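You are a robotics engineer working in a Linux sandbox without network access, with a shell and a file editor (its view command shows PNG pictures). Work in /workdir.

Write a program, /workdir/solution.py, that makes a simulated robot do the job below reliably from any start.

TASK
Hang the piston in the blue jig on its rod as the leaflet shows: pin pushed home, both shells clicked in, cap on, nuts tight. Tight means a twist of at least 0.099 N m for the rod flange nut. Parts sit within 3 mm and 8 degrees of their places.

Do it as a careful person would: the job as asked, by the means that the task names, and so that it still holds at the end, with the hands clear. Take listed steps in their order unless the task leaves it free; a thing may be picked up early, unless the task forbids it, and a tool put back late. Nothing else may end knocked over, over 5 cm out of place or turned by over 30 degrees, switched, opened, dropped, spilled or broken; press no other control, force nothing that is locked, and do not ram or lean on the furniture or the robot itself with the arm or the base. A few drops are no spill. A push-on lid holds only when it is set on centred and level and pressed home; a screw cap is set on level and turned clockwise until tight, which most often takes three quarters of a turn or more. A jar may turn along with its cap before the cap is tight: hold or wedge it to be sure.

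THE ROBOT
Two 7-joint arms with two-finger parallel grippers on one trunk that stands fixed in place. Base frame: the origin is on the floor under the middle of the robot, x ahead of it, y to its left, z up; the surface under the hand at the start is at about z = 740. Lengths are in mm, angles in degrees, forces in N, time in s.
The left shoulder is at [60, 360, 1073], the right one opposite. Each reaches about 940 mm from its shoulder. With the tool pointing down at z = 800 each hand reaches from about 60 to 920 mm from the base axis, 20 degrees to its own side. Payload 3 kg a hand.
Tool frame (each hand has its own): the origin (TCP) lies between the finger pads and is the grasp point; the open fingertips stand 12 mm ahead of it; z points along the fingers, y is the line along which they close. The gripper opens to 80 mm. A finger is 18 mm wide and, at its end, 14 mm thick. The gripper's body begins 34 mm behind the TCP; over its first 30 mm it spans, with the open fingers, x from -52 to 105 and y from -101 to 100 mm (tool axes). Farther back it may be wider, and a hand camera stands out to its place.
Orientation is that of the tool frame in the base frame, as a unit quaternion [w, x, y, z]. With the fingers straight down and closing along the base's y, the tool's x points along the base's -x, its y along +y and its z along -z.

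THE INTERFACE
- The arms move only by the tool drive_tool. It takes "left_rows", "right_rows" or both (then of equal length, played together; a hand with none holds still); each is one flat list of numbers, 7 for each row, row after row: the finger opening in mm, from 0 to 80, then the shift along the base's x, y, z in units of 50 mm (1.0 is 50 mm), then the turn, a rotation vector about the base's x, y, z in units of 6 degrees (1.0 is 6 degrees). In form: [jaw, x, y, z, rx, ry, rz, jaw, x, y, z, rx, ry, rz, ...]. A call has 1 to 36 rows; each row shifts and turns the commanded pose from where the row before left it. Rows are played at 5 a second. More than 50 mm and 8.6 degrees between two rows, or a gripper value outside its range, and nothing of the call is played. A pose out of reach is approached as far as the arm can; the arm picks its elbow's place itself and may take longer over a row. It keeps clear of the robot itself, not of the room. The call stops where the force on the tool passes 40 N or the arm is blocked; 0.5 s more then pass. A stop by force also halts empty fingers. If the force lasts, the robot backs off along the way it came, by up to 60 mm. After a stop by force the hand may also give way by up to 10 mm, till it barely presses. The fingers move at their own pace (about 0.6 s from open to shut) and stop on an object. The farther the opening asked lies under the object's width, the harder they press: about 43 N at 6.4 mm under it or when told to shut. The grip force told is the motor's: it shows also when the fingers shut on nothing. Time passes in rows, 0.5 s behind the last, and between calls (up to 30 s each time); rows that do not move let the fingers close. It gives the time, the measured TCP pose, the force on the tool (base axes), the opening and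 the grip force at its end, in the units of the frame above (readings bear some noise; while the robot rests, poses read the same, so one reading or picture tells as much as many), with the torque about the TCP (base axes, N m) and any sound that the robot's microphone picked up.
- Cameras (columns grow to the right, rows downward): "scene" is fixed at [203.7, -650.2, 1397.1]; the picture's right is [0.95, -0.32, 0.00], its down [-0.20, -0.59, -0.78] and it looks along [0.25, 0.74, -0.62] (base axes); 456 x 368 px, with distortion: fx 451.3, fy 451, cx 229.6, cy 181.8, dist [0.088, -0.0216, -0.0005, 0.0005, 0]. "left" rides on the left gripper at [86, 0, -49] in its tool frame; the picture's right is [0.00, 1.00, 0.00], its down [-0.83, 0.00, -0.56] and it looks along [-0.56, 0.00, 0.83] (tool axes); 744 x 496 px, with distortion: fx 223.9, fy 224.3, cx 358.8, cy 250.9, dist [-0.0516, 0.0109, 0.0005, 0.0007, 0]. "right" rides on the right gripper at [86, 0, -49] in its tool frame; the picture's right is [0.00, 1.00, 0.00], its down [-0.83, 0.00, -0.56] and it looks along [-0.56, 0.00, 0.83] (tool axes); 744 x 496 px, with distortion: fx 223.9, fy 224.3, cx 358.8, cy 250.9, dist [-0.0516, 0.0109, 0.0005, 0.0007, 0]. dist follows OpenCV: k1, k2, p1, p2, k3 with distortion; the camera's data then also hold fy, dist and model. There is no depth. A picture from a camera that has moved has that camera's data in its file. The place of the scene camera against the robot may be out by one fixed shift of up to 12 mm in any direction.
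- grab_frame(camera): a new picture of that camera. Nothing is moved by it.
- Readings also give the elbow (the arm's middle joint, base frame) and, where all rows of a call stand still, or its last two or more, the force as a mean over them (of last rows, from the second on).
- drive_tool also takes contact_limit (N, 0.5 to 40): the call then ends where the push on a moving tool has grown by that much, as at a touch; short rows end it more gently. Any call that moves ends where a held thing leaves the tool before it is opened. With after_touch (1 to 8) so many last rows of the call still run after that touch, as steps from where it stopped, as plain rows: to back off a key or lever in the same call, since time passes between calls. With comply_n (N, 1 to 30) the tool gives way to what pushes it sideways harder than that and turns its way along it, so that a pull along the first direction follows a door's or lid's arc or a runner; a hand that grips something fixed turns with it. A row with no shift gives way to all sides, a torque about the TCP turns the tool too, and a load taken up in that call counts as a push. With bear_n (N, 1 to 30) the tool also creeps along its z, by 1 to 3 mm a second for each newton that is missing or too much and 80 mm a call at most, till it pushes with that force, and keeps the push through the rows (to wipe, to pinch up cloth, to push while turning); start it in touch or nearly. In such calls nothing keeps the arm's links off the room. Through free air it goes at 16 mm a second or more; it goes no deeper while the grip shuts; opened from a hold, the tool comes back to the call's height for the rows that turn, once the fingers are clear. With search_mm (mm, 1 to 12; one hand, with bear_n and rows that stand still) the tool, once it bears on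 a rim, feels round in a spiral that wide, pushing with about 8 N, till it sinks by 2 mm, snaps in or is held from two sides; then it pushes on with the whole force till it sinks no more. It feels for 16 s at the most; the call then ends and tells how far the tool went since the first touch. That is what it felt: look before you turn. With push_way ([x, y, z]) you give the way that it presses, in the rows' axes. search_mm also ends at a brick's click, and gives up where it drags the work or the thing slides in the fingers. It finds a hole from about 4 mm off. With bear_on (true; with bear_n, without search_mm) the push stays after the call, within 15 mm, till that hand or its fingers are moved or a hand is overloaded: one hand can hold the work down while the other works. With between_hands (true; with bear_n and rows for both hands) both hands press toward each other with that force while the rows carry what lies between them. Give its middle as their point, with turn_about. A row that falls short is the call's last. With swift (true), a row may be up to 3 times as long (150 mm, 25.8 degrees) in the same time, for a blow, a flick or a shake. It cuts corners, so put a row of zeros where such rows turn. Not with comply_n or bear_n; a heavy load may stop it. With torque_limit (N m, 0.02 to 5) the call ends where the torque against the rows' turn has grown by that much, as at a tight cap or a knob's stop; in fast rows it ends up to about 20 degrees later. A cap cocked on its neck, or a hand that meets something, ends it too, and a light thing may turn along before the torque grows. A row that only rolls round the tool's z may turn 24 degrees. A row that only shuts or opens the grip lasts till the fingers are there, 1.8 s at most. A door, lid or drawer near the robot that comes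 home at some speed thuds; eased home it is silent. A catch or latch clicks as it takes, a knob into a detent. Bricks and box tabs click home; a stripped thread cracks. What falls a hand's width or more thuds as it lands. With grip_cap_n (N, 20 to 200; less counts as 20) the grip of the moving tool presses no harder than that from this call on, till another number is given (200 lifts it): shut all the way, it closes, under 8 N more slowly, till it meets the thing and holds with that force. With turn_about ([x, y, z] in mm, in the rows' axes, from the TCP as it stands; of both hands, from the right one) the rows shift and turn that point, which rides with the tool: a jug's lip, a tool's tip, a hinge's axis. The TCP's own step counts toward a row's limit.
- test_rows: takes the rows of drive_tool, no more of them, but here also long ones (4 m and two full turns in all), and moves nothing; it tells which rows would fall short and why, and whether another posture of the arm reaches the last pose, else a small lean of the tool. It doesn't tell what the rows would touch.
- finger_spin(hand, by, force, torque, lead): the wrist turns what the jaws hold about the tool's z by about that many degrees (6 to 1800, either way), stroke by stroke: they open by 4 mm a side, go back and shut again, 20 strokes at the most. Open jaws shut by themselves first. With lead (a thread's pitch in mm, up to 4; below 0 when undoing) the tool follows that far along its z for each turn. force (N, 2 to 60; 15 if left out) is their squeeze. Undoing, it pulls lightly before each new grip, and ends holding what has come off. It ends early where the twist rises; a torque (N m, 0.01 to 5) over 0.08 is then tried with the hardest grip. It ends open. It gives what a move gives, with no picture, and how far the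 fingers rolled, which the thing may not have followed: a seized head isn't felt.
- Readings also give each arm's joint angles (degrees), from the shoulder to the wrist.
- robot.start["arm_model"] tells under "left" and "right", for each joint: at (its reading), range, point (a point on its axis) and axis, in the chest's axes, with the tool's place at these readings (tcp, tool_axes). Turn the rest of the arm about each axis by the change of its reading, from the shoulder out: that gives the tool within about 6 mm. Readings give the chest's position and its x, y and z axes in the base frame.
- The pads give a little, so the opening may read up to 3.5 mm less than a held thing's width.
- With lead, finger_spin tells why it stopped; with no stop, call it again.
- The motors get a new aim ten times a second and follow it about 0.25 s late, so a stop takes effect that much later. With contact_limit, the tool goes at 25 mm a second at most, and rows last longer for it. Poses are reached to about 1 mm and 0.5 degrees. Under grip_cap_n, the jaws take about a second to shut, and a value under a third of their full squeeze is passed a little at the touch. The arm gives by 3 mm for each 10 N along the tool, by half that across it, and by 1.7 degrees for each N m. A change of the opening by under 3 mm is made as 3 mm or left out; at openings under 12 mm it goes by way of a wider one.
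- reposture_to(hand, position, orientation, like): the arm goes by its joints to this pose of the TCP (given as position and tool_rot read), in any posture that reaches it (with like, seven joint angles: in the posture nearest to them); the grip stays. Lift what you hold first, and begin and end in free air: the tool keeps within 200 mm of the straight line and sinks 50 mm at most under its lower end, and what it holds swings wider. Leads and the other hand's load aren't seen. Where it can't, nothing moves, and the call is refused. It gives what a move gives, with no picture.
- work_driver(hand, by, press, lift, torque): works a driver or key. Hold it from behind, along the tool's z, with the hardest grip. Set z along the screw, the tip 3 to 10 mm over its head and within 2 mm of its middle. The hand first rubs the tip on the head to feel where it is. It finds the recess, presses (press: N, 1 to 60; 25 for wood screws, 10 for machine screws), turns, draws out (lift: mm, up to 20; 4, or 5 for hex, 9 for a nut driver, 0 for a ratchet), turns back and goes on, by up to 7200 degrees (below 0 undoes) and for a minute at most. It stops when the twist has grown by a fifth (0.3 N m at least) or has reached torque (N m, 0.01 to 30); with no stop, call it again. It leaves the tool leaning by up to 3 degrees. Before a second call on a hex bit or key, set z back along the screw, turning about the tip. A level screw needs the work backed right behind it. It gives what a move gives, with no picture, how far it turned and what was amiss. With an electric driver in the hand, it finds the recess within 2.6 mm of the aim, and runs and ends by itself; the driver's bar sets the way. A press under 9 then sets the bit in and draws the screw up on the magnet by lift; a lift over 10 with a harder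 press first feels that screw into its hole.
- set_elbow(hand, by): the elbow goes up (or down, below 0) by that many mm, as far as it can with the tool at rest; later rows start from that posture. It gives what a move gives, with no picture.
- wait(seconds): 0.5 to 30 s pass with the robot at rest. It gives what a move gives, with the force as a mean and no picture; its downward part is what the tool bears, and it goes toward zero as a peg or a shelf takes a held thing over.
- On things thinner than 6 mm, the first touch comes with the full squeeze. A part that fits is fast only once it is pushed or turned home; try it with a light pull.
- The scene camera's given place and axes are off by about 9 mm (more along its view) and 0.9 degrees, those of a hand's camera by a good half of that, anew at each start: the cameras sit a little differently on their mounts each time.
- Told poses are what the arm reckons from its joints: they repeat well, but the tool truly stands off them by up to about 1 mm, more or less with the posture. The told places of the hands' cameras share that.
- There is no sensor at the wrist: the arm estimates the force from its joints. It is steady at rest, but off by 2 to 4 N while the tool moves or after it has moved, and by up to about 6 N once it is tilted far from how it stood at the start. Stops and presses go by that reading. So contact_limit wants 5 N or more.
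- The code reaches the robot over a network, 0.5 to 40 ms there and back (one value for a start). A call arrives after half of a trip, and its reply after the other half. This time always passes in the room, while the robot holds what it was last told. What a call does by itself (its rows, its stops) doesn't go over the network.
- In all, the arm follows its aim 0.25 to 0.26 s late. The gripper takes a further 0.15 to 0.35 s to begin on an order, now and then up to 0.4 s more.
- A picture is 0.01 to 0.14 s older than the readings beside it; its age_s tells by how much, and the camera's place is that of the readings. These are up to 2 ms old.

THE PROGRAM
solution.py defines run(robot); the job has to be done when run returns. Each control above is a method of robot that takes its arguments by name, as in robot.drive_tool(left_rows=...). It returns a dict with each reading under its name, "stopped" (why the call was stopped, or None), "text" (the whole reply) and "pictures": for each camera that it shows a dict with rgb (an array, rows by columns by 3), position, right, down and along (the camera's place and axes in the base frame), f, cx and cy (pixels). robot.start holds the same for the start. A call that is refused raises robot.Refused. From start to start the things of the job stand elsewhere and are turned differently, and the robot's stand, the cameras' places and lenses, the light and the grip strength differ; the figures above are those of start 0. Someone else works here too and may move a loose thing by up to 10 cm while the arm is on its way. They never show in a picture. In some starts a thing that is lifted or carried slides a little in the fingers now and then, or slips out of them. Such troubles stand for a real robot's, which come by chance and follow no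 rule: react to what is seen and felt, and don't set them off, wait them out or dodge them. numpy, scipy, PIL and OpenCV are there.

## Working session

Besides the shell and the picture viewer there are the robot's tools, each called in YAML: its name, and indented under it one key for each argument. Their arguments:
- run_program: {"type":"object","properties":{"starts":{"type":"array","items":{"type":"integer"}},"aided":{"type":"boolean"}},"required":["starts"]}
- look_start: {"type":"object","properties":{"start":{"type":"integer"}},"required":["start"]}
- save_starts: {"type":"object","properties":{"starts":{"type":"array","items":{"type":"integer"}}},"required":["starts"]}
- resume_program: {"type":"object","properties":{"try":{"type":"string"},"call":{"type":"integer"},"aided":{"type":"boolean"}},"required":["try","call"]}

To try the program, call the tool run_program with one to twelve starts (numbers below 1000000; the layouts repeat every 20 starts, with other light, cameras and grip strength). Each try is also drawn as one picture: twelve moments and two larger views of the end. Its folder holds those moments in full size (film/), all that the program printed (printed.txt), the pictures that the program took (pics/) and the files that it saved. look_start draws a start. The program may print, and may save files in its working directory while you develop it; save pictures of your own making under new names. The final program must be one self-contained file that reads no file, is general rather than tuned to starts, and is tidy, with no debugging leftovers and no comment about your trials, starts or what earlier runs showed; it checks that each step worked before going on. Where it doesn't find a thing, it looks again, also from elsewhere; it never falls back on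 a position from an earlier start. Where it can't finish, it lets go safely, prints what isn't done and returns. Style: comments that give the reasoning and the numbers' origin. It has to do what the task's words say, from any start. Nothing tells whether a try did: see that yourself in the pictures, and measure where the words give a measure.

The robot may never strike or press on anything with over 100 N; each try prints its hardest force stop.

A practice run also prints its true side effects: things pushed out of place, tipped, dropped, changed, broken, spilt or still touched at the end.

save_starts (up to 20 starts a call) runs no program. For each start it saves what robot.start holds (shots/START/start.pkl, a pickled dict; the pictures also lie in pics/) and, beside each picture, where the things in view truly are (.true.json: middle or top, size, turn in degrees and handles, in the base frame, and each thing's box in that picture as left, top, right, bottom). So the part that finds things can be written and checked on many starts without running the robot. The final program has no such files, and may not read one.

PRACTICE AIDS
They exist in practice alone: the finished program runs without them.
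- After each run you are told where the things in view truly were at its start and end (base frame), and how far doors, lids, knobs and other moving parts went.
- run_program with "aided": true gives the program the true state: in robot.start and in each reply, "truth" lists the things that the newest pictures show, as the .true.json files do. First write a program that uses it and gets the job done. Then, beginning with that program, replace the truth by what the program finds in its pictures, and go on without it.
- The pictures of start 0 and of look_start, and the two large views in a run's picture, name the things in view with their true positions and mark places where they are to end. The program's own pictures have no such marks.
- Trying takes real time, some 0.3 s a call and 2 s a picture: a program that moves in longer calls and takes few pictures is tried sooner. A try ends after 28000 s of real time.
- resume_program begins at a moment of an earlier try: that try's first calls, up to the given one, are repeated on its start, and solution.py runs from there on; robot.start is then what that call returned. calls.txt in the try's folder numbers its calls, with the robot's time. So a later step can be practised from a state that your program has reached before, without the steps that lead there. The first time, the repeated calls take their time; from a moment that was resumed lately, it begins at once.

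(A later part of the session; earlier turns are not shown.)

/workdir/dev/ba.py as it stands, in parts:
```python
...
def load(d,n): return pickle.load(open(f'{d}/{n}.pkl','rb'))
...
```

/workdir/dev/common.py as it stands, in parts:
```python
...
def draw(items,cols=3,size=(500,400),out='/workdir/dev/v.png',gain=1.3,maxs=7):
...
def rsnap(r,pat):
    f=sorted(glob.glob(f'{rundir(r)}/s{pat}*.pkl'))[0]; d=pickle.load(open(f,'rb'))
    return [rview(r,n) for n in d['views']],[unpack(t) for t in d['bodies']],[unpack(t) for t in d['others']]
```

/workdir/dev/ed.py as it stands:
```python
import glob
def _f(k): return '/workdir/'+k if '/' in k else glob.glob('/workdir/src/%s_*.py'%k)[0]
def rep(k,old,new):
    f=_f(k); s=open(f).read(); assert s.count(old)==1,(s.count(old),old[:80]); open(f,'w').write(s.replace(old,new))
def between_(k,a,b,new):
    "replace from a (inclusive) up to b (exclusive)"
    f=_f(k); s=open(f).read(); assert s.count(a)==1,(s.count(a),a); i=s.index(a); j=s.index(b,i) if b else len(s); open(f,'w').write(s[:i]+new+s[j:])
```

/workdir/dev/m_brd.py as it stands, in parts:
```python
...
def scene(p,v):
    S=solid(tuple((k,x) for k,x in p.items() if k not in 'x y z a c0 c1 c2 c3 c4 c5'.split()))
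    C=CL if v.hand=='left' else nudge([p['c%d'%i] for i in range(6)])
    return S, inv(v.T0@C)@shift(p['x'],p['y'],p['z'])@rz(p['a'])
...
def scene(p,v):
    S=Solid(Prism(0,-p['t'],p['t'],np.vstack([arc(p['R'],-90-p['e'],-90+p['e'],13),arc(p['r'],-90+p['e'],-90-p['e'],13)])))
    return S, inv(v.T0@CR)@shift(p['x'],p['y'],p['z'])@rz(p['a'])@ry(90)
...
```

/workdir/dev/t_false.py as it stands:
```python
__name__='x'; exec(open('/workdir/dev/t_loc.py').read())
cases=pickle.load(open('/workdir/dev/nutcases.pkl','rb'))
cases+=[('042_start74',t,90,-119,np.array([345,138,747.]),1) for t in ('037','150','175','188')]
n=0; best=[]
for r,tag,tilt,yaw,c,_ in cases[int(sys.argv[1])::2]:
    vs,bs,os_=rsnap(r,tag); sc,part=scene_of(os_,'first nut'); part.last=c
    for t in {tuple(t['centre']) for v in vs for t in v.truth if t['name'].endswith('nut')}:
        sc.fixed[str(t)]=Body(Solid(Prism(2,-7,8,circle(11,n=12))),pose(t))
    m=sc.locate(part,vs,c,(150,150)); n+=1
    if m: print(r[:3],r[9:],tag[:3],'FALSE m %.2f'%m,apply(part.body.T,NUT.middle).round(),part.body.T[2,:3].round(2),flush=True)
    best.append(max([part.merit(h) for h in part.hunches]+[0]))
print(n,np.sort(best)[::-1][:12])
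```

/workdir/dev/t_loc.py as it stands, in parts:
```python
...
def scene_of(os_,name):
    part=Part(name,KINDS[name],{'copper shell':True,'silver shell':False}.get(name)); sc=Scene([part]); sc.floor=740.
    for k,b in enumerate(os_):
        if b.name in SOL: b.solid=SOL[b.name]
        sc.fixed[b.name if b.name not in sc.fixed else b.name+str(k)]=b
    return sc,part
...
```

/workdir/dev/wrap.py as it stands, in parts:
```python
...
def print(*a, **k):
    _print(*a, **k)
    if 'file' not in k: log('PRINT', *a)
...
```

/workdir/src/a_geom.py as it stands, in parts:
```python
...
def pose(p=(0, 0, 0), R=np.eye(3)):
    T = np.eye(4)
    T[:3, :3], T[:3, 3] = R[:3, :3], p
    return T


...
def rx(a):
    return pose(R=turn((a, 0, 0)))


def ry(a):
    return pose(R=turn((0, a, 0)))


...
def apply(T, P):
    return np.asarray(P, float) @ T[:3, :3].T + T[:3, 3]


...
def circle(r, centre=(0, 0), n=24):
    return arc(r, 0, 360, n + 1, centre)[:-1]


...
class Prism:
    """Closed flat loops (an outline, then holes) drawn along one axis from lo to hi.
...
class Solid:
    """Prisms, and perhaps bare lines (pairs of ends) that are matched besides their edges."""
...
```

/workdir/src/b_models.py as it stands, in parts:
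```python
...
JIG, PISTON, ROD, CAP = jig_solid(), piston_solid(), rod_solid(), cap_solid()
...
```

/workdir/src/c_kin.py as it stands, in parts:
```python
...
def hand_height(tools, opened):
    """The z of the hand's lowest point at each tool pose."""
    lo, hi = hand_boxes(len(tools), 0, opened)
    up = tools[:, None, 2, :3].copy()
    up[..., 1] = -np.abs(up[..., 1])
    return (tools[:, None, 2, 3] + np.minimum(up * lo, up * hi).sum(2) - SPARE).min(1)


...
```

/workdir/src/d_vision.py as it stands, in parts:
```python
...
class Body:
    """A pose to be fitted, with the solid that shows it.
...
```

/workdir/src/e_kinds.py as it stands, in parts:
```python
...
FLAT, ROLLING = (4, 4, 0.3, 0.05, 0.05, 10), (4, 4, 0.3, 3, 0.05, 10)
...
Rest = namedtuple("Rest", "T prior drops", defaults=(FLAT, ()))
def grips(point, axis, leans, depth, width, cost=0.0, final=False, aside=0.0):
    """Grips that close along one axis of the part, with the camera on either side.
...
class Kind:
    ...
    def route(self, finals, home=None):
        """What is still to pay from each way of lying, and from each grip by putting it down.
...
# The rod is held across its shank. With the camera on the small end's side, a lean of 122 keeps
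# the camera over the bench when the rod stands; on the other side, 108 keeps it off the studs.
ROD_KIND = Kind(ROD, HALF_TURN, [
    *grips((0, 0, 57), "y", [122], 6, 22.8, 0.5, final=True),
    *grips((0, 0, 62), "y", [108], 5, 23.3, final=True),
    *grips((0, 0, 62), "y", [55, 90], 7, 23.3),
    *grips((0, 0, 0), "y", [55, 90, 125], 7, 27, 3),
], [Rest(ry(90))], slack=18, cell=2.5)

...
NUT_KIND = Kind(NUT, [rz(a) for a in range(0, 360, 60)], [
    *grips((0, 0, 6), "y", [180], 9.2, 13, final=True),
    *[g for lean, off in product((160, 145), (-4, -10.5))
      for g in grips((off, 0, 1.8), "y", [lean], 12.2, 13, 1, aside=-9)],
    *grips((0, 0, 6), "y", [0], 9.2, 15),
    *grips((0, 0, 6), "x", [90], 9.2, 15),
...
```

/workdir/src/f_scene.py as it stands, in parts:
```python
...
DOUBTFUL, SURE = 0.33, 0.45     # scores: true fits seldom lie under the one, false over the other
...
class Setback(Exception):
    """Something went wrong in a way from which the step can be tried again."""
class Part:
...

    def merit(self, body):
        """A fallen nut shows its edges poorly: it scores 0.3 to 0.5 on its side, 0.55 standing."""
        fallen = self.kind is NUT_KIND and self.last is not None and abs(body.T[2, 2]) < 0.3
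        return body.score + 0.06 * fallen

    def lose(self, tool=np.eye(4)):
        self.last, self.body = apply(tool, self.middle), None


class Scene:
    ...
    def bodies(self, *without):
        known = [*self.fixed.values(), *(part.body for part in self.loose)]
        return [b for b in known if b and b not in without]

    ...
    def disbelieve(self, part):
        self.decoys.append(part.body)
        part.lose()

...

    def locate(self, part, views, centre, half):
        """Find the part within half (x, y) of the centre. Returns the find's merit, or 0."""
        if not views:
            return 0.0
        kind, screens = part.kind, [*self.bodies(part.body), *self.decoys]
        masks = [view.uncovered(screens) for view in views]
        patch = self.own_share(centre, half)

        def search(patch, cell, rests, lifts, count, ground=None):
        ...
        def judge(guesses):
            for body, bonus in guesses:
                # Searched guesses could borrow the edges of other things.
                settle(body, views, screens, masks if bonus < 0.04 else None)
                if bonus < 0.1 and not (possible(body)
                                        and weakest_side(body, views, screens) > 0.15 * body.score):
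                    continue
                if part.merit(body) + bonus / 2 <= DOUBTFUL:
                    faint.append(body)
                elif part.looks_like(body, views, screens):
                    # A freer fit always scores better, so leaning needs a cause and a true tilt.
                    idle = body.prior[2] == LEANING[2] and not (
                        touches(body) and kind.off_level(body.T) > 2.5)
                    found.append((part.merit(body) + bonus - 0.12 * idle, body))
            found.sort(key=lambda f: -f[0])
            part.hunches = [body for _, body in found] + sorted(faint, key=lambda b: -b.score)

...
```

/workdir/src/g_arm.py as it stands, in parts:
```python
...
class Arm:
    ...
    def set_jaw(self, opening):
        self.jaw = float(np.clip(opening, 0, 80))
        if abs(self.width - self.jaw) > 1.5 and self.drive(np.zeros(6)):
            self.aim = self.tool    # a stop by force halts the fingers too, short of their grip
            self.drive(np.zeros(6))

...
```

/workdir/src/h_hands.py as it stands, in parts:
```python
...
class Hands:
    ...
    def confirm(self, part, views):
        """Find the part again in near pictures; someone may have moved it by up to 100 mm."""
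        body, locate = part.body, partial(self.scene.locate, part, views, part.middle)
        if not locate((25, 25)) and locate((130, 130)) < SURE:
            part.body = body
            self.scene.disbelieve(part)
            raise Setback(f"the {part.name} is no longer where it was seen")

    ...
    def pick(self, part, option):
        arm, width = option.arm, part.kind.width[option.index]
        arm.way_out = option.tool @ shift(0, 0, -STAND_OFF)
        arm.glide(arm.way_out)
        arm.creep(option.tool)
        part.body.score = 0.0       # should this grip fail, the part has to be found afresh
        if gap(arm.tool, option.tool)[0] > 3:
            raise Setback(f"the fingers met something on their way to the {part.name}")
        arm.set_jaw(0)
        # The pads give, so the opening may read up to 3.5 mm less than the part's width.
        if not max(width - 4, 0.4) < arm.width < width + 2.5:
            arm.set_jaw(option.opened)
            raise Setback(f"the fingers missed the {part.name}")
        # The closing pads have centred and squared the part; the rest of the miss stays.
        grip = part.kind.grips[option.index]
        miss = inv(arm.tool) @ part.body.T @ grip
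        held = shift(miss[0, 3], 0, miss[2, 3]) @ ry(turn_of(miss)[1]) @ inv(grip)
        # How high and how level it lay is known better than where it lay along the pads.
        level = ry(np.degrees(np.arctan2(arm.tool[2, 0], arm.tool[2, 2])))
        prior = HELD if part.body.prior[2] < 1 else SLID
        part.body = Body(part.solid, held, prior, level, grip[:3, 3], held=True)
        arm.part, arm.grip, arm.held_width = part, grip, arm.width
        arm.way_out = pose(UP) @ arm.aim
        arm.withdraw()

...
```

```bash
cd /workdir; grep -nE "locate|PRINT|PICK|===|DRAG" runs/042_start78/log.txt | cut -c1-170 | sed -n '1,/fit_cap/p'; grep -nE "PRINT|===|refit" runs/042_start80/log.txt | cut -c1-200 | sed -n '1,/fit_pin/p'
```

```text
1:=== look_over
44: locate rod half (260, 360): [582.9, 199.3, 751.0] up [-1.0, 0.0, -0.0] score 0.61  TRUE-est [0.1, -1.3, -0.0] tilt 90 yaw -167.0 (cpu 11s)
45: locate cap half (260, 360): [747.2, 238.7, 754.0] up [0.0, -0.0, -1.0] score 0.65  TRUE-est [0.8, -1.7, -0.0] tilt 0 yaw 24.0 (cpu 14s)
46: locate pin half (260, 360): [704.1, -114.5, 757.0] up [-0.0, -0.0, 1.0] score 0.45  TRUE-est [-1.1, -2.5, 0.0] tilt 90 yaw -92.0 (cpu 43s)
47: locate copper shell half (260, 360): [530.0, 59.2, 749.0] up [-1.0, -0.0, -0.0] score 0.70  TRUE-est [0.0, -1.2, -0.0] tilt 90 yaw 98.0 (cpu 12s)
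48: locate silver shell half (260, 360): [758.6, 128.3, 749.0] up [-1.0, 0.0, -0.0] score 0.59  TRUE-est [1.4, -1.3, 0.0] tilt 90 yaw 101.0 (cpu 11s)
49: locate first nut half (260, 360): [533.0, -41.4, 746.0] up [-0.0, 0.0, 1.0] score 0.41  TRUE-est [-1.0, -0.6, 0.0] tilt 0 yaw 2.0 (cpu 21s)
50: locate second nut half (260, 360): [546.1, 3.7, 746.0] up [0.0, 0.0, 1.0] score 0.40  TRUE-est [-0.1, -0.7, 0.0] tilt 0 yaw 82.0 (cpu 21s)
51:=== make_room
52:=== fit_rod
66:  locate rod half (25, 25): [583.3, 200.0, 751.0] up [-1.0, 0.0, 0.0] score 0.65  TRUE-est [-0.3, -2.0, -0.0] tilt 90 yaw -167.0 (cpu 4s)
67: PICK rod left grip 2 open 69 cost 17.4 [577.3, 213.4, 755.8] tilt 18 yaw -173
75:PRINT Setback: the rod slipped out of the fingers
76:=== fit_rod
89: locate rod half (150, 150): [581.0, 222.5, 771.2] up [0.0, 0.97, 0.25] score 0.61 LEAN TRUE-est [1.0, -0.5, -0.2] tilt 75 yaw 78.0 (cpu 15s)
119: locate rod half (260, 360): [580.9, 222.6, 771.4] up [0.0, 0.97, 0.25] score 0.60 LEAN TRUE-est [1.1, -0.6, -0.4] tilt 75 yaw 78.0 (cpu 31s)
140: locate rod half (60, 60): [581.6, 223.1, 771.3] up [0.02, 0.97, 0.25] score 0.67 LEAN TRUE-est [0.4, -1.1, -0.3] tilt 75 yaw 78.0 (cpu 4s)
150:  locate rod half (25, 25): [581.3, 223.0, 771.4] up [0.01, 0.97, 0.25] score 0.60 LEAN TRUE-est [0.7, -1.0, -0.4] tilt 75 yaw 78.0 (cpu 4s)
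151: DRAG rod
156:  locate rod half (25, 25): [581.8, 222.3, 771.4] up [-0.0, 0.97, 0.25] score 0.57 LEAN TRUE-est [0.2, -0.3, -0.4] tilt 75 yaw 78.0 (cpu 3s)
170: locate rod half (150, 150): [516.7, 274.2, 771.3] up [0.0, 0.97, 0.25] score 0.61 LEAN TRUE-est [0.3, -1.2, -0.3] tilt 75 yaw 84.0 (cpu 13s)
201: locate rod half (260, 360): [516.3, 273.5, 772.0] up [0.0, 0.97, 0.25] score 0.60 LEAN TRUE-est [0.7, -0.5, -1.0] tilt 75 yaw 84.0 (cpu 29s)
217: locate rod half (60, 60): [516.6, 274.2, 771.2] up [0.0, 0.97, 0.25] score 0.62 LEAN TRUE-est [0.4, -1.2, -0.2] tilt 75 yaw 84.0 (cpu 4s)
227:  locate rod half (25, 25): [516.7, 274.2, 771.3] up [0.01, 0.97, 0.25] score 0.61 LEAN TRUE-est [0.3, -1.2, -0.3] tilt 75 yaw 84.0 (cpu 4s)
228: DRAG rod
234:  locate rod half (25, 25): [516.8, 273.5, 771.3] up [0.01, 0.97, 0.25] score 0.69 LEAN TRUE-est [0.2, -0.5, -0.3] tilt 75 yaw 84.0 (cpu 2s)
247: locate rod half (150, 150): [461.6, 294.9, 774.1] up [0.03, 0.95, 0.3] score 0.52 LEAN TRUE-est [0.4, -0.9, -3.1] tilt 75 yaw 86.0 (cpu 14s)
278: locate rod half (260, 360): [461.2, 294.0, 772.0] up [0.01, 0.97, 0.25] score 0.57 LEAN TRUE-est [0.8, 0.0, -1.0] tilt 75 yaw 86.0 (cpu 34s)
294: locate rod half (60, 60): [461.3, 294.6, 771.2] up [0.01, 0.97, 0.25] score 0.61 LEAN TRUE-est [0.7, -0.6, -0.2] tilt 75 yaw 86.0 (cpu 4s)
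304:  locate rod half (25, 25): [461.2, 294.6, 771.3] up [0.01, 0.97, 0.25] score 0.60 LEAN TRUE-est [0.8, -0.6, -0.3] tilt 75 yaw 86.0 (cpu 3s)
305: DRAG rod
311:  locate rod half (25, 25): [461.6, 294.2, 771.2] up [0.0, 0.97, 0.25] score 0.71 LEAN TRUE-est [0.4, -0.2, -0.2] tilt 75 yaw 86.0 (cpu 3s)
325: locate rod half (150, 150): [460.8, 295.0, 771.2] up [0.0, 0.97, 0.26] score 0.65 LEAN TRUE-est [0.2, -1.0, -0.2] tilt 75 yaw 86.0 (cpu 11s)
355: locate rod half (260, 360): [460.5, 293.9, 772.2] up [0.01, 0.97, 0.25] score 0.56 LEAN TRUE-est [0.5, 0.1, -1.2] tilt 75 yaw 86.0 (cpu 26s)
371: locate rod half (60, 60): [460.5, 294.8, 771.2] up [0.0, 0.97, 0.25] score 0.60 LEAN TRUE-est [0.5, -0.8, -0.2] tilt 75 yaw 86.0 (cpu 4s)
381:  locate rod half (25, 25): [460.6, 294.6, 771.1] up [0.01, 0.97, 0.26] score 0.61 LEAN TRUE-est [0.4, -0.6, -0.1] tilt 75 yaw 86.0 (cpu 3s)
382: DRAG rod
388:  locate rod half (25, 25): [460.8, 294.2, 771.1] up [0.0, 0.97, 0.26] score 0.70 LEAN TRUE-est [0.2, -0.2, -0.1] tilt 75 yaw 86.0 
402: locate rod half (150, 150): [458.1, 295.2, 771.8] up [0.0, 0.96, 0.27] score 0.65 LEAN TRUE-est [-0.1, -1.2, -0.8] tilt 74 yaw 87.0 (cpu 12s)
432: locate rod half (260, 360): [457.8, 294.0, 771.7] up [0.01, 0.96, 0.27] score 0.57 LEAN TRUE-est [0.2, 0.0, -0.7] tilt 74 yaw 87.0 (cpu 30s)
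448: locate rod half (60, 60): [457.9, 294.8, 771.6] up [0.0, 0.96, 0.27] score 0.59 LEAN TRUE-est [0.1, -0.8, -0.6] tilt 74 yaw 87.0 (cpu 12s)
464: locate rod half (60, 60): NONE TRUE-est [-278.2, 387.1, -2.3] tilt 74 yaw 87.0 (cpu 11s)
481:  locate rod half (25, 25): [457.9, 294.9, 771.6] up [0.01, 0.96, 0.27] score 0.61 LEAN TRUE-est [0.1, -0.9, -0.6] tilt 74 yaw 87.0 (cpu 4s)
482: DRAG rod
488:  locate rod half (25, 25): [458.1, 294.3, 771.8] up [0.0, 0.96, 0.27] score 0.72 LEAN TRUE-est [-0.1, -0.3, -0.8] tilt 74 yaw 87.0 (cpu 3s)
502: locate rod half (150, 150): [456.5, 295.4, 772.5] up [0.0, 0.96, 0.28] score 0.65 LEAN TRUE-est [0.5, -1.4, -2.5] tilt 74 yaw 87.0 (cpu 14s)
512:  locate rod half (25, 25): [456.4, 295.0, 772.3] up [0.01, 0.96, 0.28] score 0.62 LEAN TRUE-est [0.6, -1.0, -2.3] tilt 74 yaw 87.0 (cpu 4s)
513: DRAG rod
523:  locate rod half (25, 25): [456.3, 295.0, 772.5] up [0.01, 0.96, 0.28] score 0.58 LEAN TRUE-est [0.7, -1.0, -2.5] tilt 74 yaw 87.0 (cpu 4s)
536: locate rod half (150, 150): [442.6, 259.3, 751.0] up [-1.0, 0.0, -0.0] score 0.67  TRUE-est [0.4, -1.3, -0.0] tilt 90 yaw 168.0 (cpu 4s)
544:  locate rod half (25, 25): [442.2, 259.7, 751.0] up [-1.0, 0.0, -0.0] score 0.67  TRUE-est [0.8, -1.7, -0.0] tilt 90 yaw 168.0 (cpu 4s)
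545: PICK rod left grip 2 open 41 cost 15.2 [437.9, 260.8, 755.8] tilt 18 yaw 166
597:=== fit_pin
609:  locate pin half (25, 25): [704.5, -115.0, 757.0] up [-0.0, -0.0, 1.0] score 0.43  TRUE-est [-1.5, -2.0, 0.0] tilt 90 yaw -92.0 (cpu 7s)
610: PICK pin left grip 0 open 42 cost 13.4 [674.5, -113.9, 765.0] tilt 27 yaw -2
648:=== fit_copper
658:  locate copper shell half (25, 25): [530.3, 60.2, 749.0] up [-1.0, -0.0, 0.0] score 0.75  TRUE-est [-0.3, -2.2, -0.0] tilt 90 yaw 98.0 
659: PICK copper shell left grip 6 open 63 cost 28.8 [528.5, 49.8, 762.0] tilt 48 yaw -115
685:  locate copper shell half (25, 25): [476.0, 100.0, 751.0] up [-0.0, 0.19, 0.98] score 0.79  TRUE-est [1.0, -1.0, 0.0] tilt 11 yaw 143.0 
693:  locate copper shell half (25, 25): [477.7, 100.2, 751.0] up [0.0, 0.2, 0.98] score 0.71  TRUE-est [-0.7, -1.2, -0.0] tilt 11 yaw 143.0 
694: PICK copper shell left grip 0 open 31 cost 12.8 [492.2, 119.8, 763.9] tilt 12 yaw 54
741:=== fit_silver
755:  locate silver shell half (25, 25): [759.1, 127.9, 749.0] up [-1.0, -0.0, -0.0] score 0.65  TRUE-est [0.9, -0.9, -0.0] tilt 90 yaw 101.0 (cpu 2s)
756: PICK silver shell left grip 37 open 22 cost 35.9 [760.3, 137.6, 759.0] tilt 0 yaw -7
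787:  locate silver shell half (25, 25): [620.5, 221.3, 749.0] up [-1.0, -0.0, -0.0] score 0.60  TRUE-est [-0.5, -1.3, 0.0] tilt 90 yaw -24.0 
788: PICK silver shell left grip 6 open 58 cost 23.7 [612.7, 228.4, 762.0] tilt 48 yaw 138
793:PRINT Setback: the silver shell slipped out of the fingers
794:=== fit_silver
809: locate silver shell half (150, 150): [641.2, 204.3, 749.0] up [-1.0, -0.0, 0.0] score 0.50  TRUE-est [0.8, -1.3, 0.0] tilt 90 yaw -10.0 (cpu 3s)
820:  locate silver shell half (25, 25): [641.1, 204.4, 749.0] up [-1.0, 0.0, 0.0] score 0.63  TRUE-est [0.9, -1.4, 0.0] tilt 90 yaw -10.0 (cpu 3s)
821: PICK silver shell left grip 36 open 22 cost 34.2 [632.2, 208.6, 759.0] tilt 0 yaw -115
848:  locate silver shell half (25, 25): [619.9, 226.0, 749.0] up [-1.0, 0.0, -0.0] score 0.68  TRUE-est [0.1, -1.0, 0.0] tilt 90 yaw 21.0 
849: PICK silver shell left grip 6 open 58 cost 24.7 [630.4, 226.7, 762.0] tilt 48 yaw 4
879:  locate silver shell half (25, 25): [598.5, 245.5, 751.1] up [0.0, 0.21, 0.98] score 0.52  TRUE-est [0.5, -1.5, -0.1] tilt 11 yaw -80.0 
880: PICK silver shell left grip 1 open 31 cost 13.0 [615.4, 248.7, 772.7] tilt 12 yaw -169
920:=== fit_cap
1:=== look_over
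50:=== make_room
51:=== fit_rod
81: refit rod held score 0.64 moved [0.2, 0.0, -0.4] [0.1, 0.2, -0.1] at [497.6, -2.4, 891.6] TRUE-est [0.4, 1.4, 1.4] tilt 0 yaw 0.0
82: refit rod  score 0.65 moved [-0.3, 0.2, -0.0] [-0.0, -0.0, -0.0] at [499.1, -0.7, 808.5] TRUE-est [-1.1, -0.3, 84.5] tilt 0 yaw 0.0
83: refit piston  score 0.63 moved [0.0, 0.0, -0.0] [-0.0, 0.0, 0.0] at [499.1, -0.7, 779.0] TRUE-est [0.9, 0.7, 0.0] tilt 0 yaw -180.0
131:PRINT Setback: the rod would not go in
143: refit rod held score 0.02 moved [-0.2, 0.1, -0.2] [-0.0, -0.2, 0.0] at [389.4, 207.8, 796.1] TRUE-est [-0.4, 4.2, -2.1] tilt 96 yaw -78.0
149:=== fit_rod
176: refit rod held score 0.58 moved [-0.2, -0.0, -0.1] [0.0, 0.5, -0.0] at [498.2, -1.2, 893.2] TRUE-est [1.8, 1.2, -1.2] tilt 0 yaw -180.0
177: refit rod  score 0.67 moved [-1.0, -0.3, 0.5] [0.0, -0.0, -0.0] at [498.4, -1.2, 809.0] TRUE-est [1.6, 1.2, 83.0] tilt 0 yaw -180.0
178: refit piston  score 0.60 moved [-0.3, -0.0, 0.3] [0.0, -0.0, 0.1] at [498.1, -1.2, 779.7] TRUE-est [1.9, 1.2, -0.7] tilt 0 yaw 180.0
204: refit rod  score 0.63 moved [-0.2, 0.1, -0.0] [0.0, 0.0, 0.2] at [497.9, -1.2, 852.2] TRUE-est [1.1, 1.2, -1.2] tilt 0 yaw -179.0
205:=== fit_pin
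```

```bash
cd /workdir; sed -n '66,134p;176,204p' runs/042_start80/log.txt | cut -c1-175 | sed 's/J \[[^]]*\]//'
```

```text
  #50 t95 r drive [399.7, 170.1, 755.4] w 22.8 F [1.2, -0.3, -0.1]     
  #51 t96 r drive [399.6, 169.7, 800.0] w 22.8 F [-0.4, -1.8, -4.8]     
 CHOSE to fit the rod: right #0 cost 3.1 [494.6, -1.0, 845.9] tilt 72 yaw -180 
 #52 t98 r drive [399.5, 169.8, 975.4] w 22.8 F [-0.6, -0.1, -4.8]     
 #53 t100 r repos [424.6, 128.1, 975.9] w 22.8 F [-0.7, 0.0, -4.9]     
 #54 t101 r repos [448.3, 85.9, 976.2] w 22.8 F [0.0, -0.3, -3.1]     
 #55 t103 r repos [495.4, 2.0, 975.7] w 22.8 F [1.5, 1.7, -0.7]     
 #56 t104 r drive [495.5, 2.1, 921.0] w 22.8 F [2.0, 1.0, -1.2]     
 view 16
 #58 t105 r drive [496.5, 1.4, 935.8] w 22.8 F [0.7, 1.7, -1.7]     
 #59 t106 r repos [495.5, -0.1, 936.5] w 22.8 F [0.7, 0.7, -2.0]     
 #60 t108 r repos [495.2, -1.2, 935.9] w 22.8 F [-0.1, 1.3, -1.4]     
 #61 t109 r drive [494.7, -1.1, 886.1] w 22.8 F [-0.8, -0.1, -1.3]     
 view 17
 slid? 0.65 [0.4, 0.0, -0.6] 0.0
 refit rod held score 0.64 moved [0.2, 0.0, -0.4] [0.1, 0.2, -0.1] at [497.6, -2.4, 891.6] TRUE-est [0.4, 1.4, 1.4] tilt 0 yaw 0.0
 refit rod  score 0.65 moved [-0.3, 0.2, -0.0] [-0.0, -0.0, -0.0] at [499.1, -0.7, 808.5] TRUE-est [-1.1, -0.3, 84.5] tilt 0 yaw 0.0
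 refit piston  score 0.63 moved [0.0, 0.0, -0.0] [-0.0, 0.0, 0.0] at [499.1, -0.7, 779.0] TRUE-est [0.9, 0.7, 0.0] tilt 0 yaw -180.0
 #63 t114 r drive [495.1, -1.5, 885.5] w 22.8 F [-0.5, 0.2, -1.4]     
 #64 t115 r drive{'contact_limit': 8.0} [495.1, -1.3, 876.3] w 22.8 F [-0.3, 0.8, -1.6]     
 #65 t118 r drive{'contact_limit': 6} [494.7, -1.1, 872.0] w 22.8 F [-0.7, 0.0, -2.7]   stopped in row 12 (right hand): the force on the t  
 #66 t118 r drive{'contact_limit': 8.0} [495.1, -0.9, 876.9] w 22.8 F [0.7, 0.6, -2.6]     
 #67 t121 r drive{'contact_limit': 6} [495.7, -0.7, 871.8] w 22.8 F [0.8, 0.9, 0.7]   stopped in row 12 (right hand): the force on the t  
 #68 t122 r drive{'contact_limit': 8.0} [494.6, -1.0, 877.0] w 22.8 F [0.7, 0.5, -1.9]     
 #69 t125 r drive{'contact_limit': 6} [494.7, -0.8, 872.1] w 22.8 F [-0.6, -0.3, -0.2]   stopped in row 11 (right hand): the force on the t  
 #70 t126 r drive{'contact_limit': 8.0} [495.9, -0.7, 876.5] w 22.8 F [0.0, 0.7, -0.9]     
 #71 t129 r drive{'contact_limit': 6} [496.1, -0.7, 872.0] w 22.6 F [0.8, 1.1, 2.2]   stopped in row 11 (right hand): the force on the t  
 #72 t130 r drive{'contact_limit': 8.0} [494.2, -0.9, 876.4] w 22.6 F [1.7, 0.7, -1.7]     
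 #73 t133 r drive{'contact_limit': 6} [494.5, -0.9, 871.9] w 22.6 F [1.9, 0.6, -1.8]   stopped in row 12 (right hand): the force on the t  
 #74 t134 r drive{'contact_limit': 8.0} [495.8, -1.2, 876.6] w 22.6 F [1.6, 0.8, -1.1]     
 #75 t136 r drive{'contact_limit': 6} [496.3, -0.9, 872.0] w 22.6 F [1.0, 1.0, -0.6]   stopped in row 11 (right hand): the force on the t  
 #76 t137 r drive{'contact_limit': 8.0} [493.9, -0.9, 876.3] w 22.6 F [1.6, 0.5, -1.6]     
 #77 t140 r drive{'contact_limit': 6} [494.3, -0.6, 872.1] w 22.6 F [1.6, -0.3, -1.1]   stopped in row 11 (right hand): the force on the t  
 #78 t141 r drive{'contact_limit': 8.0} [496.9, -0.8, 876.7] w 22.6 F [0.9, 0.2, -2.1]     
 #79 t144 r drive{'contact_limit': 6} [496.4, -0.8, 872.0] w 22.6 F [0.7, -0.2, -0.9]   stopped in row 11 (right hand): the force on the t  
 #80 t145 r drive{'contact_limit': 8.0} [493.9, -1.3, 876.5] w 22.6 F [0.2, 1.5, -0.9]     
 #81 t147 r drive{'contact_limit': 6} [493.9, -1.1, 871.9] w 22.6 F [1.1, 1.5, -0.2]   stopped in row 11 (right hand): the force on the t  
 #82 t148 r drive{'contact_limit': 8.0} [496.9, -1.2, 876.6] w 22.6 F [1.4, 1.0, -0.9]     
 #83 t151 r drive{'contact_limit': 6} [497.1, -0.7, 872.1] w 22.6 F [0.3, 0.1, -1.7]   stopped in row 11 (right hand): the force on the t  
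 #84 t152 r drive{'contact_limit': 8.0} [493.4, -1.4, 876.2] w 22.6 F [0.0, -0.7, -1.8]     
 #85 t155 r drive{'contact_limit': 6} [493.5, -1.2, 871.8] w 22.6 F [0.4, -1.5, -2.6]   stopped in row 11 (right hand): the force on the t  
 #86 t156 r drive{'contact_limit': 8.0} [497.4, -1.1, 876.8] w 22.6 F [0.6, -0.1, -1.2]     
 #87 t158 r drive{'contact_limit': 6} [497.4, -1.2, 871.5] w 22.6 F [1.4, -0.1, -0.4]   stopped in row 11 (right hand): the force on the t  
 #88 t159 r drive{'contact_limit': 8.0} [492.9, -0.8, 876.5] w 22.6 F [0.9, 0.7, -1.1]     
 #89 t162 r drive{'contact_limit': 6} [493.0, -0.7, 871.7] w 22.6 F [-1.0, 0.7, -0.7]   stopped in row 12 (right hand): the force on the t  
 #90 t163 r drive{'contact_limit': 8.0} [498.0, -0.9, 877.1] w 22.6 F [-0.2, 0.2, -0.4]     
 #91 t166 r drive{'contact_limit': 6} [498.0, -1.2, 871.5] w 22.6 F [-0.2, 0.2, -0.4]   stopped in row 12 (right hand): the force on the t  
 #92 t167 r drive{'contact_limit': 8.0} [493.2, -0.4, 876.9] w 22.6 F [0.8, 1.4, -0.4]     
 #93 t170 r drive{'contact_limit': 6} [493.1, -1.0, 871.8] w 22.6 F [0.5, 1.3, -1.5]   stopped in row 12 (right hand): the force on the t  
 #94 t171 r drive{'contact_limit': 8.0} [498.0, -1.3, 876.6] w 22.6 F [0.3, 1.2, -1.4]     
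 #95 t174 r drive{'contact_limit': 6} [498.2, -1.0, 871.7] w 22.6 F [0.4, 0.5, -0.8]   stopped in row 12 (right hand): the force on the t  
 #96 t175 r drive{'contact_limit': 8.0} [492.5, -1.1, 876.1] w 22.6 F [0.6, 0.8, -1.3]     
 #97 t178 r drive{'contact_limit': 6} [492.4, -1.2, 871.8] w 22.6 F [0.6, 0.8, -1.7]   stopped in row 11 (right hand): the force on the t  
 #98 t179 r drive{'contact_limit': 8.0} [498.3, -0.6, 877.2] w 22.6 F [0.1, 1.9, -0.6]     
 #99 t181 r drive{'contact_limit': 6} [498.7, -0.7, 871.8] w 22.6 F [0.3, 1.1, 0.3]   stopped in row 11 (right hand): the force on the t  
 #100 t182 r drive{'contact_limit': 8.0} [492.3, -1.1, 876.1] w 22.6 F [0.8, 0.7, -0.5]     
 #101 t185 r drive{'contact_limit': 6} [492.0, -0.9, 871.9] w 22.6 F [1.0, 1.0, -0.5]   stopped in row 11 (right hand): the force on the t  
 #102 t186 r drive{'contact_limit': 8.0} [499.0, -1.1, 876.3] w 22.6 F [1.5, 1.8, -0.3]     
 #103 t189 r drive{'contact_limit': 6} [499.0, -0.9, 871.6] w 22.6 F [1.9, 0.8, 0.1]   stopped in row 12 (right hand): the force on the t  
 #104 t190 r drive{'contact_limit': 8.0} [492.0, -0.9, 876.8] w 22.6 F [0.9, 0.4, -1.0]     
 #105 t193 r drive{'contact_limit': 6} [491.7, -0.7, 872.0] w 22.6 F [0.8, 0.0, -1.7]   stopped in row 11 (right hand): the force on the t  
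 #106 t194 r drive{'contact_limit': 8.0} [499.6, -0.8, 876.0] w 22.6 F [0.4, 0.7, -0.7]     
 #107 t198 r drive{'contact_limit': 6} [499.7, -1.0, 871.4] w 22.6 F [0.4, 1.4, -1.4]   stopped in row 13 (right hand): the force on the t  
 #108 t199 r drive{'contact_limit': 8.0} [492.0, -1.2, 876.7] w 22.6 F [1.5, 1.4, -2.2]     
 #109 t202 r drive{'contact_limit': 6} [491.6, -1.2, 872.0] w 22.6 F [1.2, 0.4, -1.6]   stopped in row 11 (right hand): the force on the t  
PRINT Setback: the rod would not go in
#110 t202 r drive [495.6, -1.1, 885.2] w 22.6 F [1.1, 0.4, -1.4]     
PUT DOWN rod
 drop cost 15.4 at [401.2, 142.2, 751.2] tool tilt 18 yaw -80 up [-1.0, 0.0, 0.0] 
 refit rod held score 0.58 moved [-0.2, -0.0, -0.1] [0.0, 0.5, -0.0] at [498.2, -1.2, 893.2] TRUE-est [1.8, 1.2, -1.2] tilt 0 yaw -180.0
 refit rod  score 0.67 moved [-1.0, -0.3, 0.5] [0.0, -0.0, -0.0] at [498.4, -1.2, 809.0] TRUE-est [1.6, 1.2, 83.0] tilt 0 yaw -180.0
 refit piston  score 0.60 moved [-0.3, -0.0, 0.3] [0.0, -0.0, 0.1] at [498.1, -1.2, 779.7] TRUE-est [1.9, 1.2, -0.7] tilt 0 yaw 180.0
 #144 t268 r drive [502.7, -0.7, 883.3] w 22.6 F [0.5, 3.6, -5.7]     
 #145 t269 r drive{'contact_limit': 8.0} [502.7, -0.8, 874.2] w 22.6 F [-0.9, 1.8, -6.2]     
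 #146 t271 r drive{'contact_limit': 6} [502.8, -0.7, 870.6] w 22.6 F [-0.5, 1.9, -5.1]   stopped in row 10 (right hand): the force on the t  
 #147 t272 r drive{'contact_limit': 8.0} [503.4, -1.1, 874.1] w 22.6 F [-0.5, 1.4, -5.7]     
 #148 t274 r drive{'contact_limit': 6} [503.0, -0.9, 870.5] w 22.6 F [-1.1, 1.9, -4.4]   stopped in row 9 (right hand): the force on the to  
 #149 t275 r drive{'contact_limit': 8.0} [502.3, -0.6, 874.4] w 22.6 F [-1.0, 2.2, -5.5]     
 #150 t278 r drive{'contact_limit': 6} [502.6, -0.7, 870.3] w 22.6 F [-0.8, 1.0, -6.1]   stopped in row 10 (right hand): the force on the t  
 #151 t279 r drive{'contact_limit': 8.0} [503.7, -1.0, 873.9] w 22.6 F [-1.3, 1.1, -6.1]     
 #152 t281 r drive{'contact_limit': 6} [503.1, -1.0, 870.6] w 22.6 F [-1.8, 0.9, -5.0]   stopped in row 9 (right hand): the force on the to  
 #153 t282 r drive{'contact_limit': 8.0} [502.1, -1.0, 874.2] w 22.6 F [-1.5, 0.7, -4.9]     
 #154 t284 r drive{'contact_limit': 6} [501.5, -0.8, 870.6] w 22.6 F [-1.5, 0.2, -5.0]   stopped in row 10 (right hand): the force on the t  
 #155 t285 r drive{'contact_limit': 8.0} [504.1, -0.4, 874.1] w 22.6 F [-1.0, 1.5, -5.4]     
 #156 t288 r drive{'contact_limit': 6} [503.6, -0.3, 870.5] w 22.6 F [-1.1, 1.3, -5.4]   stopped in row 10 (right hand): the force on the t  
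 #157 t289 r drive{'contact_limit': 8.0} [501.8, -0.2, 873.4] w 22.6 F [-1.2, 1.8, -5.2]     
 #158 t292 r drive{'contact_limit': 6} [502.0, -0.2, 870.5] w 22.6 F [-0.8, 1.5, -4.3]   stopped in row 10 (right hand): the force on the t  
 #159 t292 r drive{'contact_limit': 8.0} [504.0, -0.6, 874.4] w 22.6 F [-0.6, 1.9, -5.7]     
 #160 t295 r drive{'contact_limit': 6} [504.2, -0.7, 870.3] w 22.6 F [-0.8, 1.5, -4.1]   stopped in row 9 (right hand): the force on the to  
 #161 t296 r drive{'contact_limit': 8.0} [501.5, -0.1, 873.7] w 22.6 F [-0.8, 1.7, -5.0]     
 #162 t298 r drive{'contact_limit': 6} [501.1, -0.4, 870.6] w 22.6 F [-1.0, 2.1, -5.2]   stopped in row 9 (right hand): the force on the to  
 #163 t299 r drive{'contact_limit': 8.0} [504.6, -1.2, 874.1] w 22.6 F [-0.7, 2.7, -6.0]     
 #164 t303 r drive{'contact_limit': 6} [504.3, -0.9, 861.8] w 22.6 F [-1.0, 2.0, -5.1]     
 #165 t306 r drive{'contact_limit': 8.0} [504.3, -0.1, 842.5] w 22.6 F [0.0, 1.9, -6.2]   stopped in row 10 (right hand): the force on the t  
 #166 t307 r drive [504.4, 0.0, 842.6] w 30.8 F [-0.1, 1.8, -2.8]     
 #167 t308 r drive [542.9, 0.1, 865.5] w 30.8 F [-0.8, 3.1, -1.5]     
 view 23
 refit rod  score 0.63 moved [-0.2, 0.1, -0.0] [0.0, 0.0, 0.2] at [497.9, -1.2, 852.2] TRUE-est [1.1, 1.2, -1.2] tilt 0 yaw -179.0
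```

```bash
cd /workdir; cat > dev/t_false2.py <<'E'
__name__='x'; exec(open('/workdir/dev/t_loc.py').read())
cases=pickle.load(open('/workdir/dev/nutcases.pkl','rb')); items=[]
for r,tag,tilt,yaw,c,_ in cases:
    if (r[:3],r[9:],tag[:3]) not in [('038','63','019'),('039','54','018'),('041','71','087'),('033','34','035')]: continue
    vs,bs,os_=rsnap(r,tag); sc,part=scene_of(os_,'first nut'); part.last=c
    for t in {tuple(t['centre']) for v in vs for t in v.truth if t['name'].endswith('nut')}:
        sc.fixed[str(t)]=Body(Solid(Prism(2,-7,8,circle(11,n=12))),pose(t))
    m=sc.locate(part,vs,c,(150,150))
    for v in (vs+vs)[:3]: items.append((v,[part.body],'%s %d %.2f'%(r,v.n,m),sc.bodies(part.body)))
draw(items,cols=3,size=(330,260),maxs=4)
E
python3 dev/t_false2.py
```

```text
(no output)
```

View /workdir/dev/v.png

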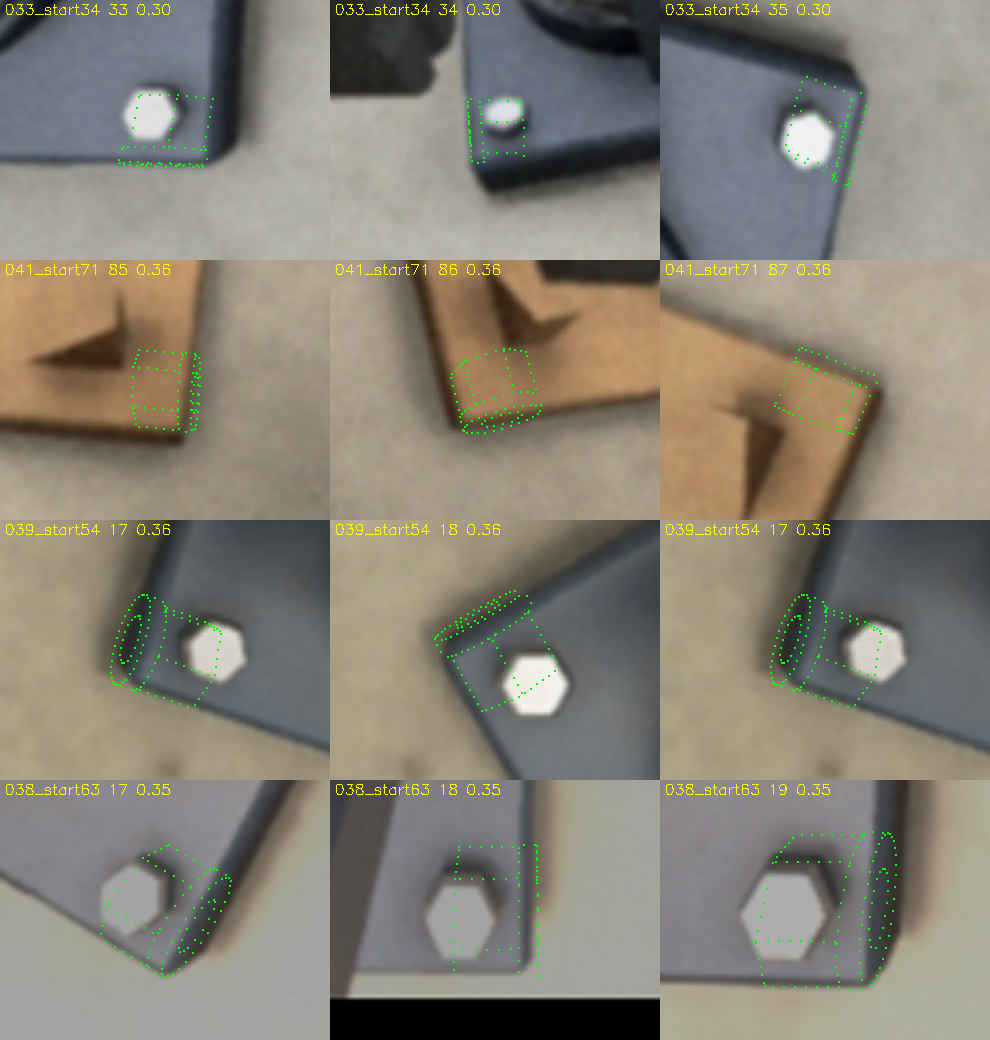

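```bash
cd /workdir; cat > /tmp/e.py <<'E'
exec(open('/workdir/dev/ed.py').read())
between_('f','    def merit(self, body):','    def lose(self','')
rep('f','''    def locate(self, part, views''','''    def merit(self, part, body):
        """The score, made up for a fallen nut: on the bench it gets 0.4, a standing one 0.55."""
        fallen = abs(body.T[2, 2]) < 0.3 and body.T[2, 3] < self.floor + 10
        return body.score + 0.06 * (fallen and part.kind is NUT_KIND and part.last is not None)

    def locate(self, part, views''')
rep('f','if part.merit(body) + bonus / 2','if self.merit(part, body) + bonus / 2')
rep('f','found.append((part.merit(body) + bonus','found.append((self.merit(part, body) + bonus')
rep('h','''        self.scene.disbelieve(part)
        raise Setback(f"the pictures of the {part.name} disagree")''','''        if part.body.score < SURE:
            self.scene.disbelieve(part)
        raise Setback(f"the pictures of the {part.name} disagree")''')
rep('h','''        part.body.score = 0.0       # should this grip fail, the part has to be found afresh
''','''        # Should this grip fail, the part has to be found afresh.
        doubtful, part.body.score = part.body.score < DOUBTFUL + 0.03, 0.0
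''')
rep('h','''            arm.set_jaw(option.opened)
            raise Setback(f"the fingers missed''','''            if doubtful and arm.width < 1:
                self.scene.disbelieve(part)
            arm.set_jaw(option.opened)
            raise Setback(f"the fingers missed''')
rep('e','''# the camera over the bench when the rod stands; on the other side, 108 keeps it off the studs.
''','''# the camera over the bench when the rod stands; on the other side, 108 keeps it off the studs.
# If it has fallen on its narrow side, it is let go 28 degrees askew, past its balance at 20.
''')
rep('e','''], [Rest(ry(90))], slack=18, cell=2.5)''','''    *grips((0, 0, 55), "x", [60, 80, 100], 3, 14, 0.5),
], [Rest(ry(90), FLAT, [(rx(a) @ ry(-15) @ rx(90), 2, 1) for a in (-28, 28)]), Rest(rx(75))],
    slack=18, cell=2.5)''')
E
python3 /tmp/e.py; sed -i 's/part.merit(h)/sc.merit(part,h)/' dev/t_false.py; cat > /tmp/t.py <<'E'
exec(open('/workdir/dev/common.py').read())
k=ROD_KIND; print(len(k.grips),k.width); print(k.takes.astype(int)); print(k.leaves); print(k.route(np.where(k.final,0,np.inf)))
for T,h,c in k.rests[0].drops: print(hand_height(T@k.grips,k.width+8).round(1))
print(k.rests[1].T, apply(k.rests[1].T,ROD.middle))
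E
python3 /tmp/t.py; cat dev/m2.sh; grep -n "lying\|def \|class " dev/mock.py | head -60
```

```text
22 [22.8 22.8 23.3 23.3 23.3 23.3 23.3 23.3 23.3 23.3 27.  27.  27.  27.  27.  27.  27.  27.  14.  14.  14.  14. ]
[[1 0 1 0 1 0 1 0 1 0 0 0 1 0 1 0 1 0 0 0 0 0]
 [0 0 0 0 0 0 0 0 0 0 0 0 0 0 0 0 0 0 0 1 0 1]]
[[ 0.  0.  0.  0.  0.  0.  0.  0.  0.  0. inf inf  0.  0.  0.  0.  0.  0. inf inf inf inf]
 [inf inf inf inf inf inf inf inf inf inf inf inf inf inf inf inf inf inf  0.  0.  0.  0.]]
(array([10., inf]), array([10., 10., 10., 10., 10., 10., 10., 10., 10., 10., inf, inf, 10., 10., 10., 10., 10., 10., inf, inf, inf, inf]))
[   1.  -131.6    1.4 -134.4    1.4 -134.4    5.8 -135.5    5.8 -135.5  -20.5 -124.2    1.6 -134.3    5.8 -135.5    5.8 -135.5  -97.5  -97.5  -97.5  -97.5]
[ -41.8 -111.3  -41.7 -121.7  -41.7 -121.7  -46.5 -132.4  -46.5 -132.4  -75.2 -149.5  -75.2 -149.5  -60.7 -146.6  -60.7 -146.6 -145.1   -1.5 -145.1   -1.5]
[-111.3  -41.8 -121.7  -41.7 -121.7  -41.7 -132.4  -46.5 -132.4  -46.5 -149.5  -75.2 -149.5  -75.2 -146.6  -60.7 -146.6  -60.7 -145.1   -1.5 -145.1   -1.5]
[[ 1.    0.    0.    0.  ]
 [ 0.    0.26 -0.97 65.68]
 [ 0.    0.97  0.26 13.5 ]
 [ 0.    0.    0.    1.  ]] [ 0.   0.  31.1]
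#!/bin/bash
# m2.sh LISTA LISTB [seed] [slip]
cd /workdir; export OMP_NUM_THREADS=1
python3 dev/mock.py "$1" ${3:-1} ${4:-0} > /tmp/m0.txt 2>&1 &
python3 dev/mock.py "$2" ${3:-1} ${4:-0} > /tmp/m1.txt 2>&1; wait
cat /tmp/m0.txt /tmp/m1.txt | sed 's/Setback: //g; s/there is //g; s/| 1x Not done.*/FAILED/' | cut -c1-${W:-200}
8:def log(*a):
11:def tl(T): return '%s t%.0f y%.0f'%(T[:3,3].round().astype(int).tolist(),angle(T[:3,2],(0,0,-1)),np.degrees(np.arctan2(-T[1,0],-T[0,0])))
12:class Rob:
14:    def __init__(s): s.start=dict(st0)
15:def setarm(a,T,q,w=None):
19:def note(a):
23:def call(a,control,**k):
52:def pick(h,p,o):
56:def pd(h,a): S['carry'][-1][3]='p'; _pd(h,a)
59:def drag(h,p,r):
66:def choose(h,p,*a): o=_ch(h,p,*a); log('CHOSE',p,o.arm.side,o.index,'cost %.1f'%o.cost,tl(o.tool),o.posture.round()); return o
69:def bg(h,p,T,r,*a,**k):
84:            def who(P,sw=0):
92:def why_high(h,arm,goal,posture):
109:def hop(h,a,g,q):
116:def refit(b,*a,**k): b.score=.6; return b
117:def dropped(sc,part,at):
123:        if not inside and r.tree.query(P)[0].min()>4: return part.lying(T,rest.prior)
124:def locate(sc,part,views,centre,half):
125:    if part.body is None and S.get('drag') is not None: T=S.pop('drag'); part.body=part.lying(pose(part.last-apply(T,part.solid.middle))@T,FLAT)
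131:def randlay():
135:def look_over(j):
150:        p.body=p.lying(T,FLAT)
```

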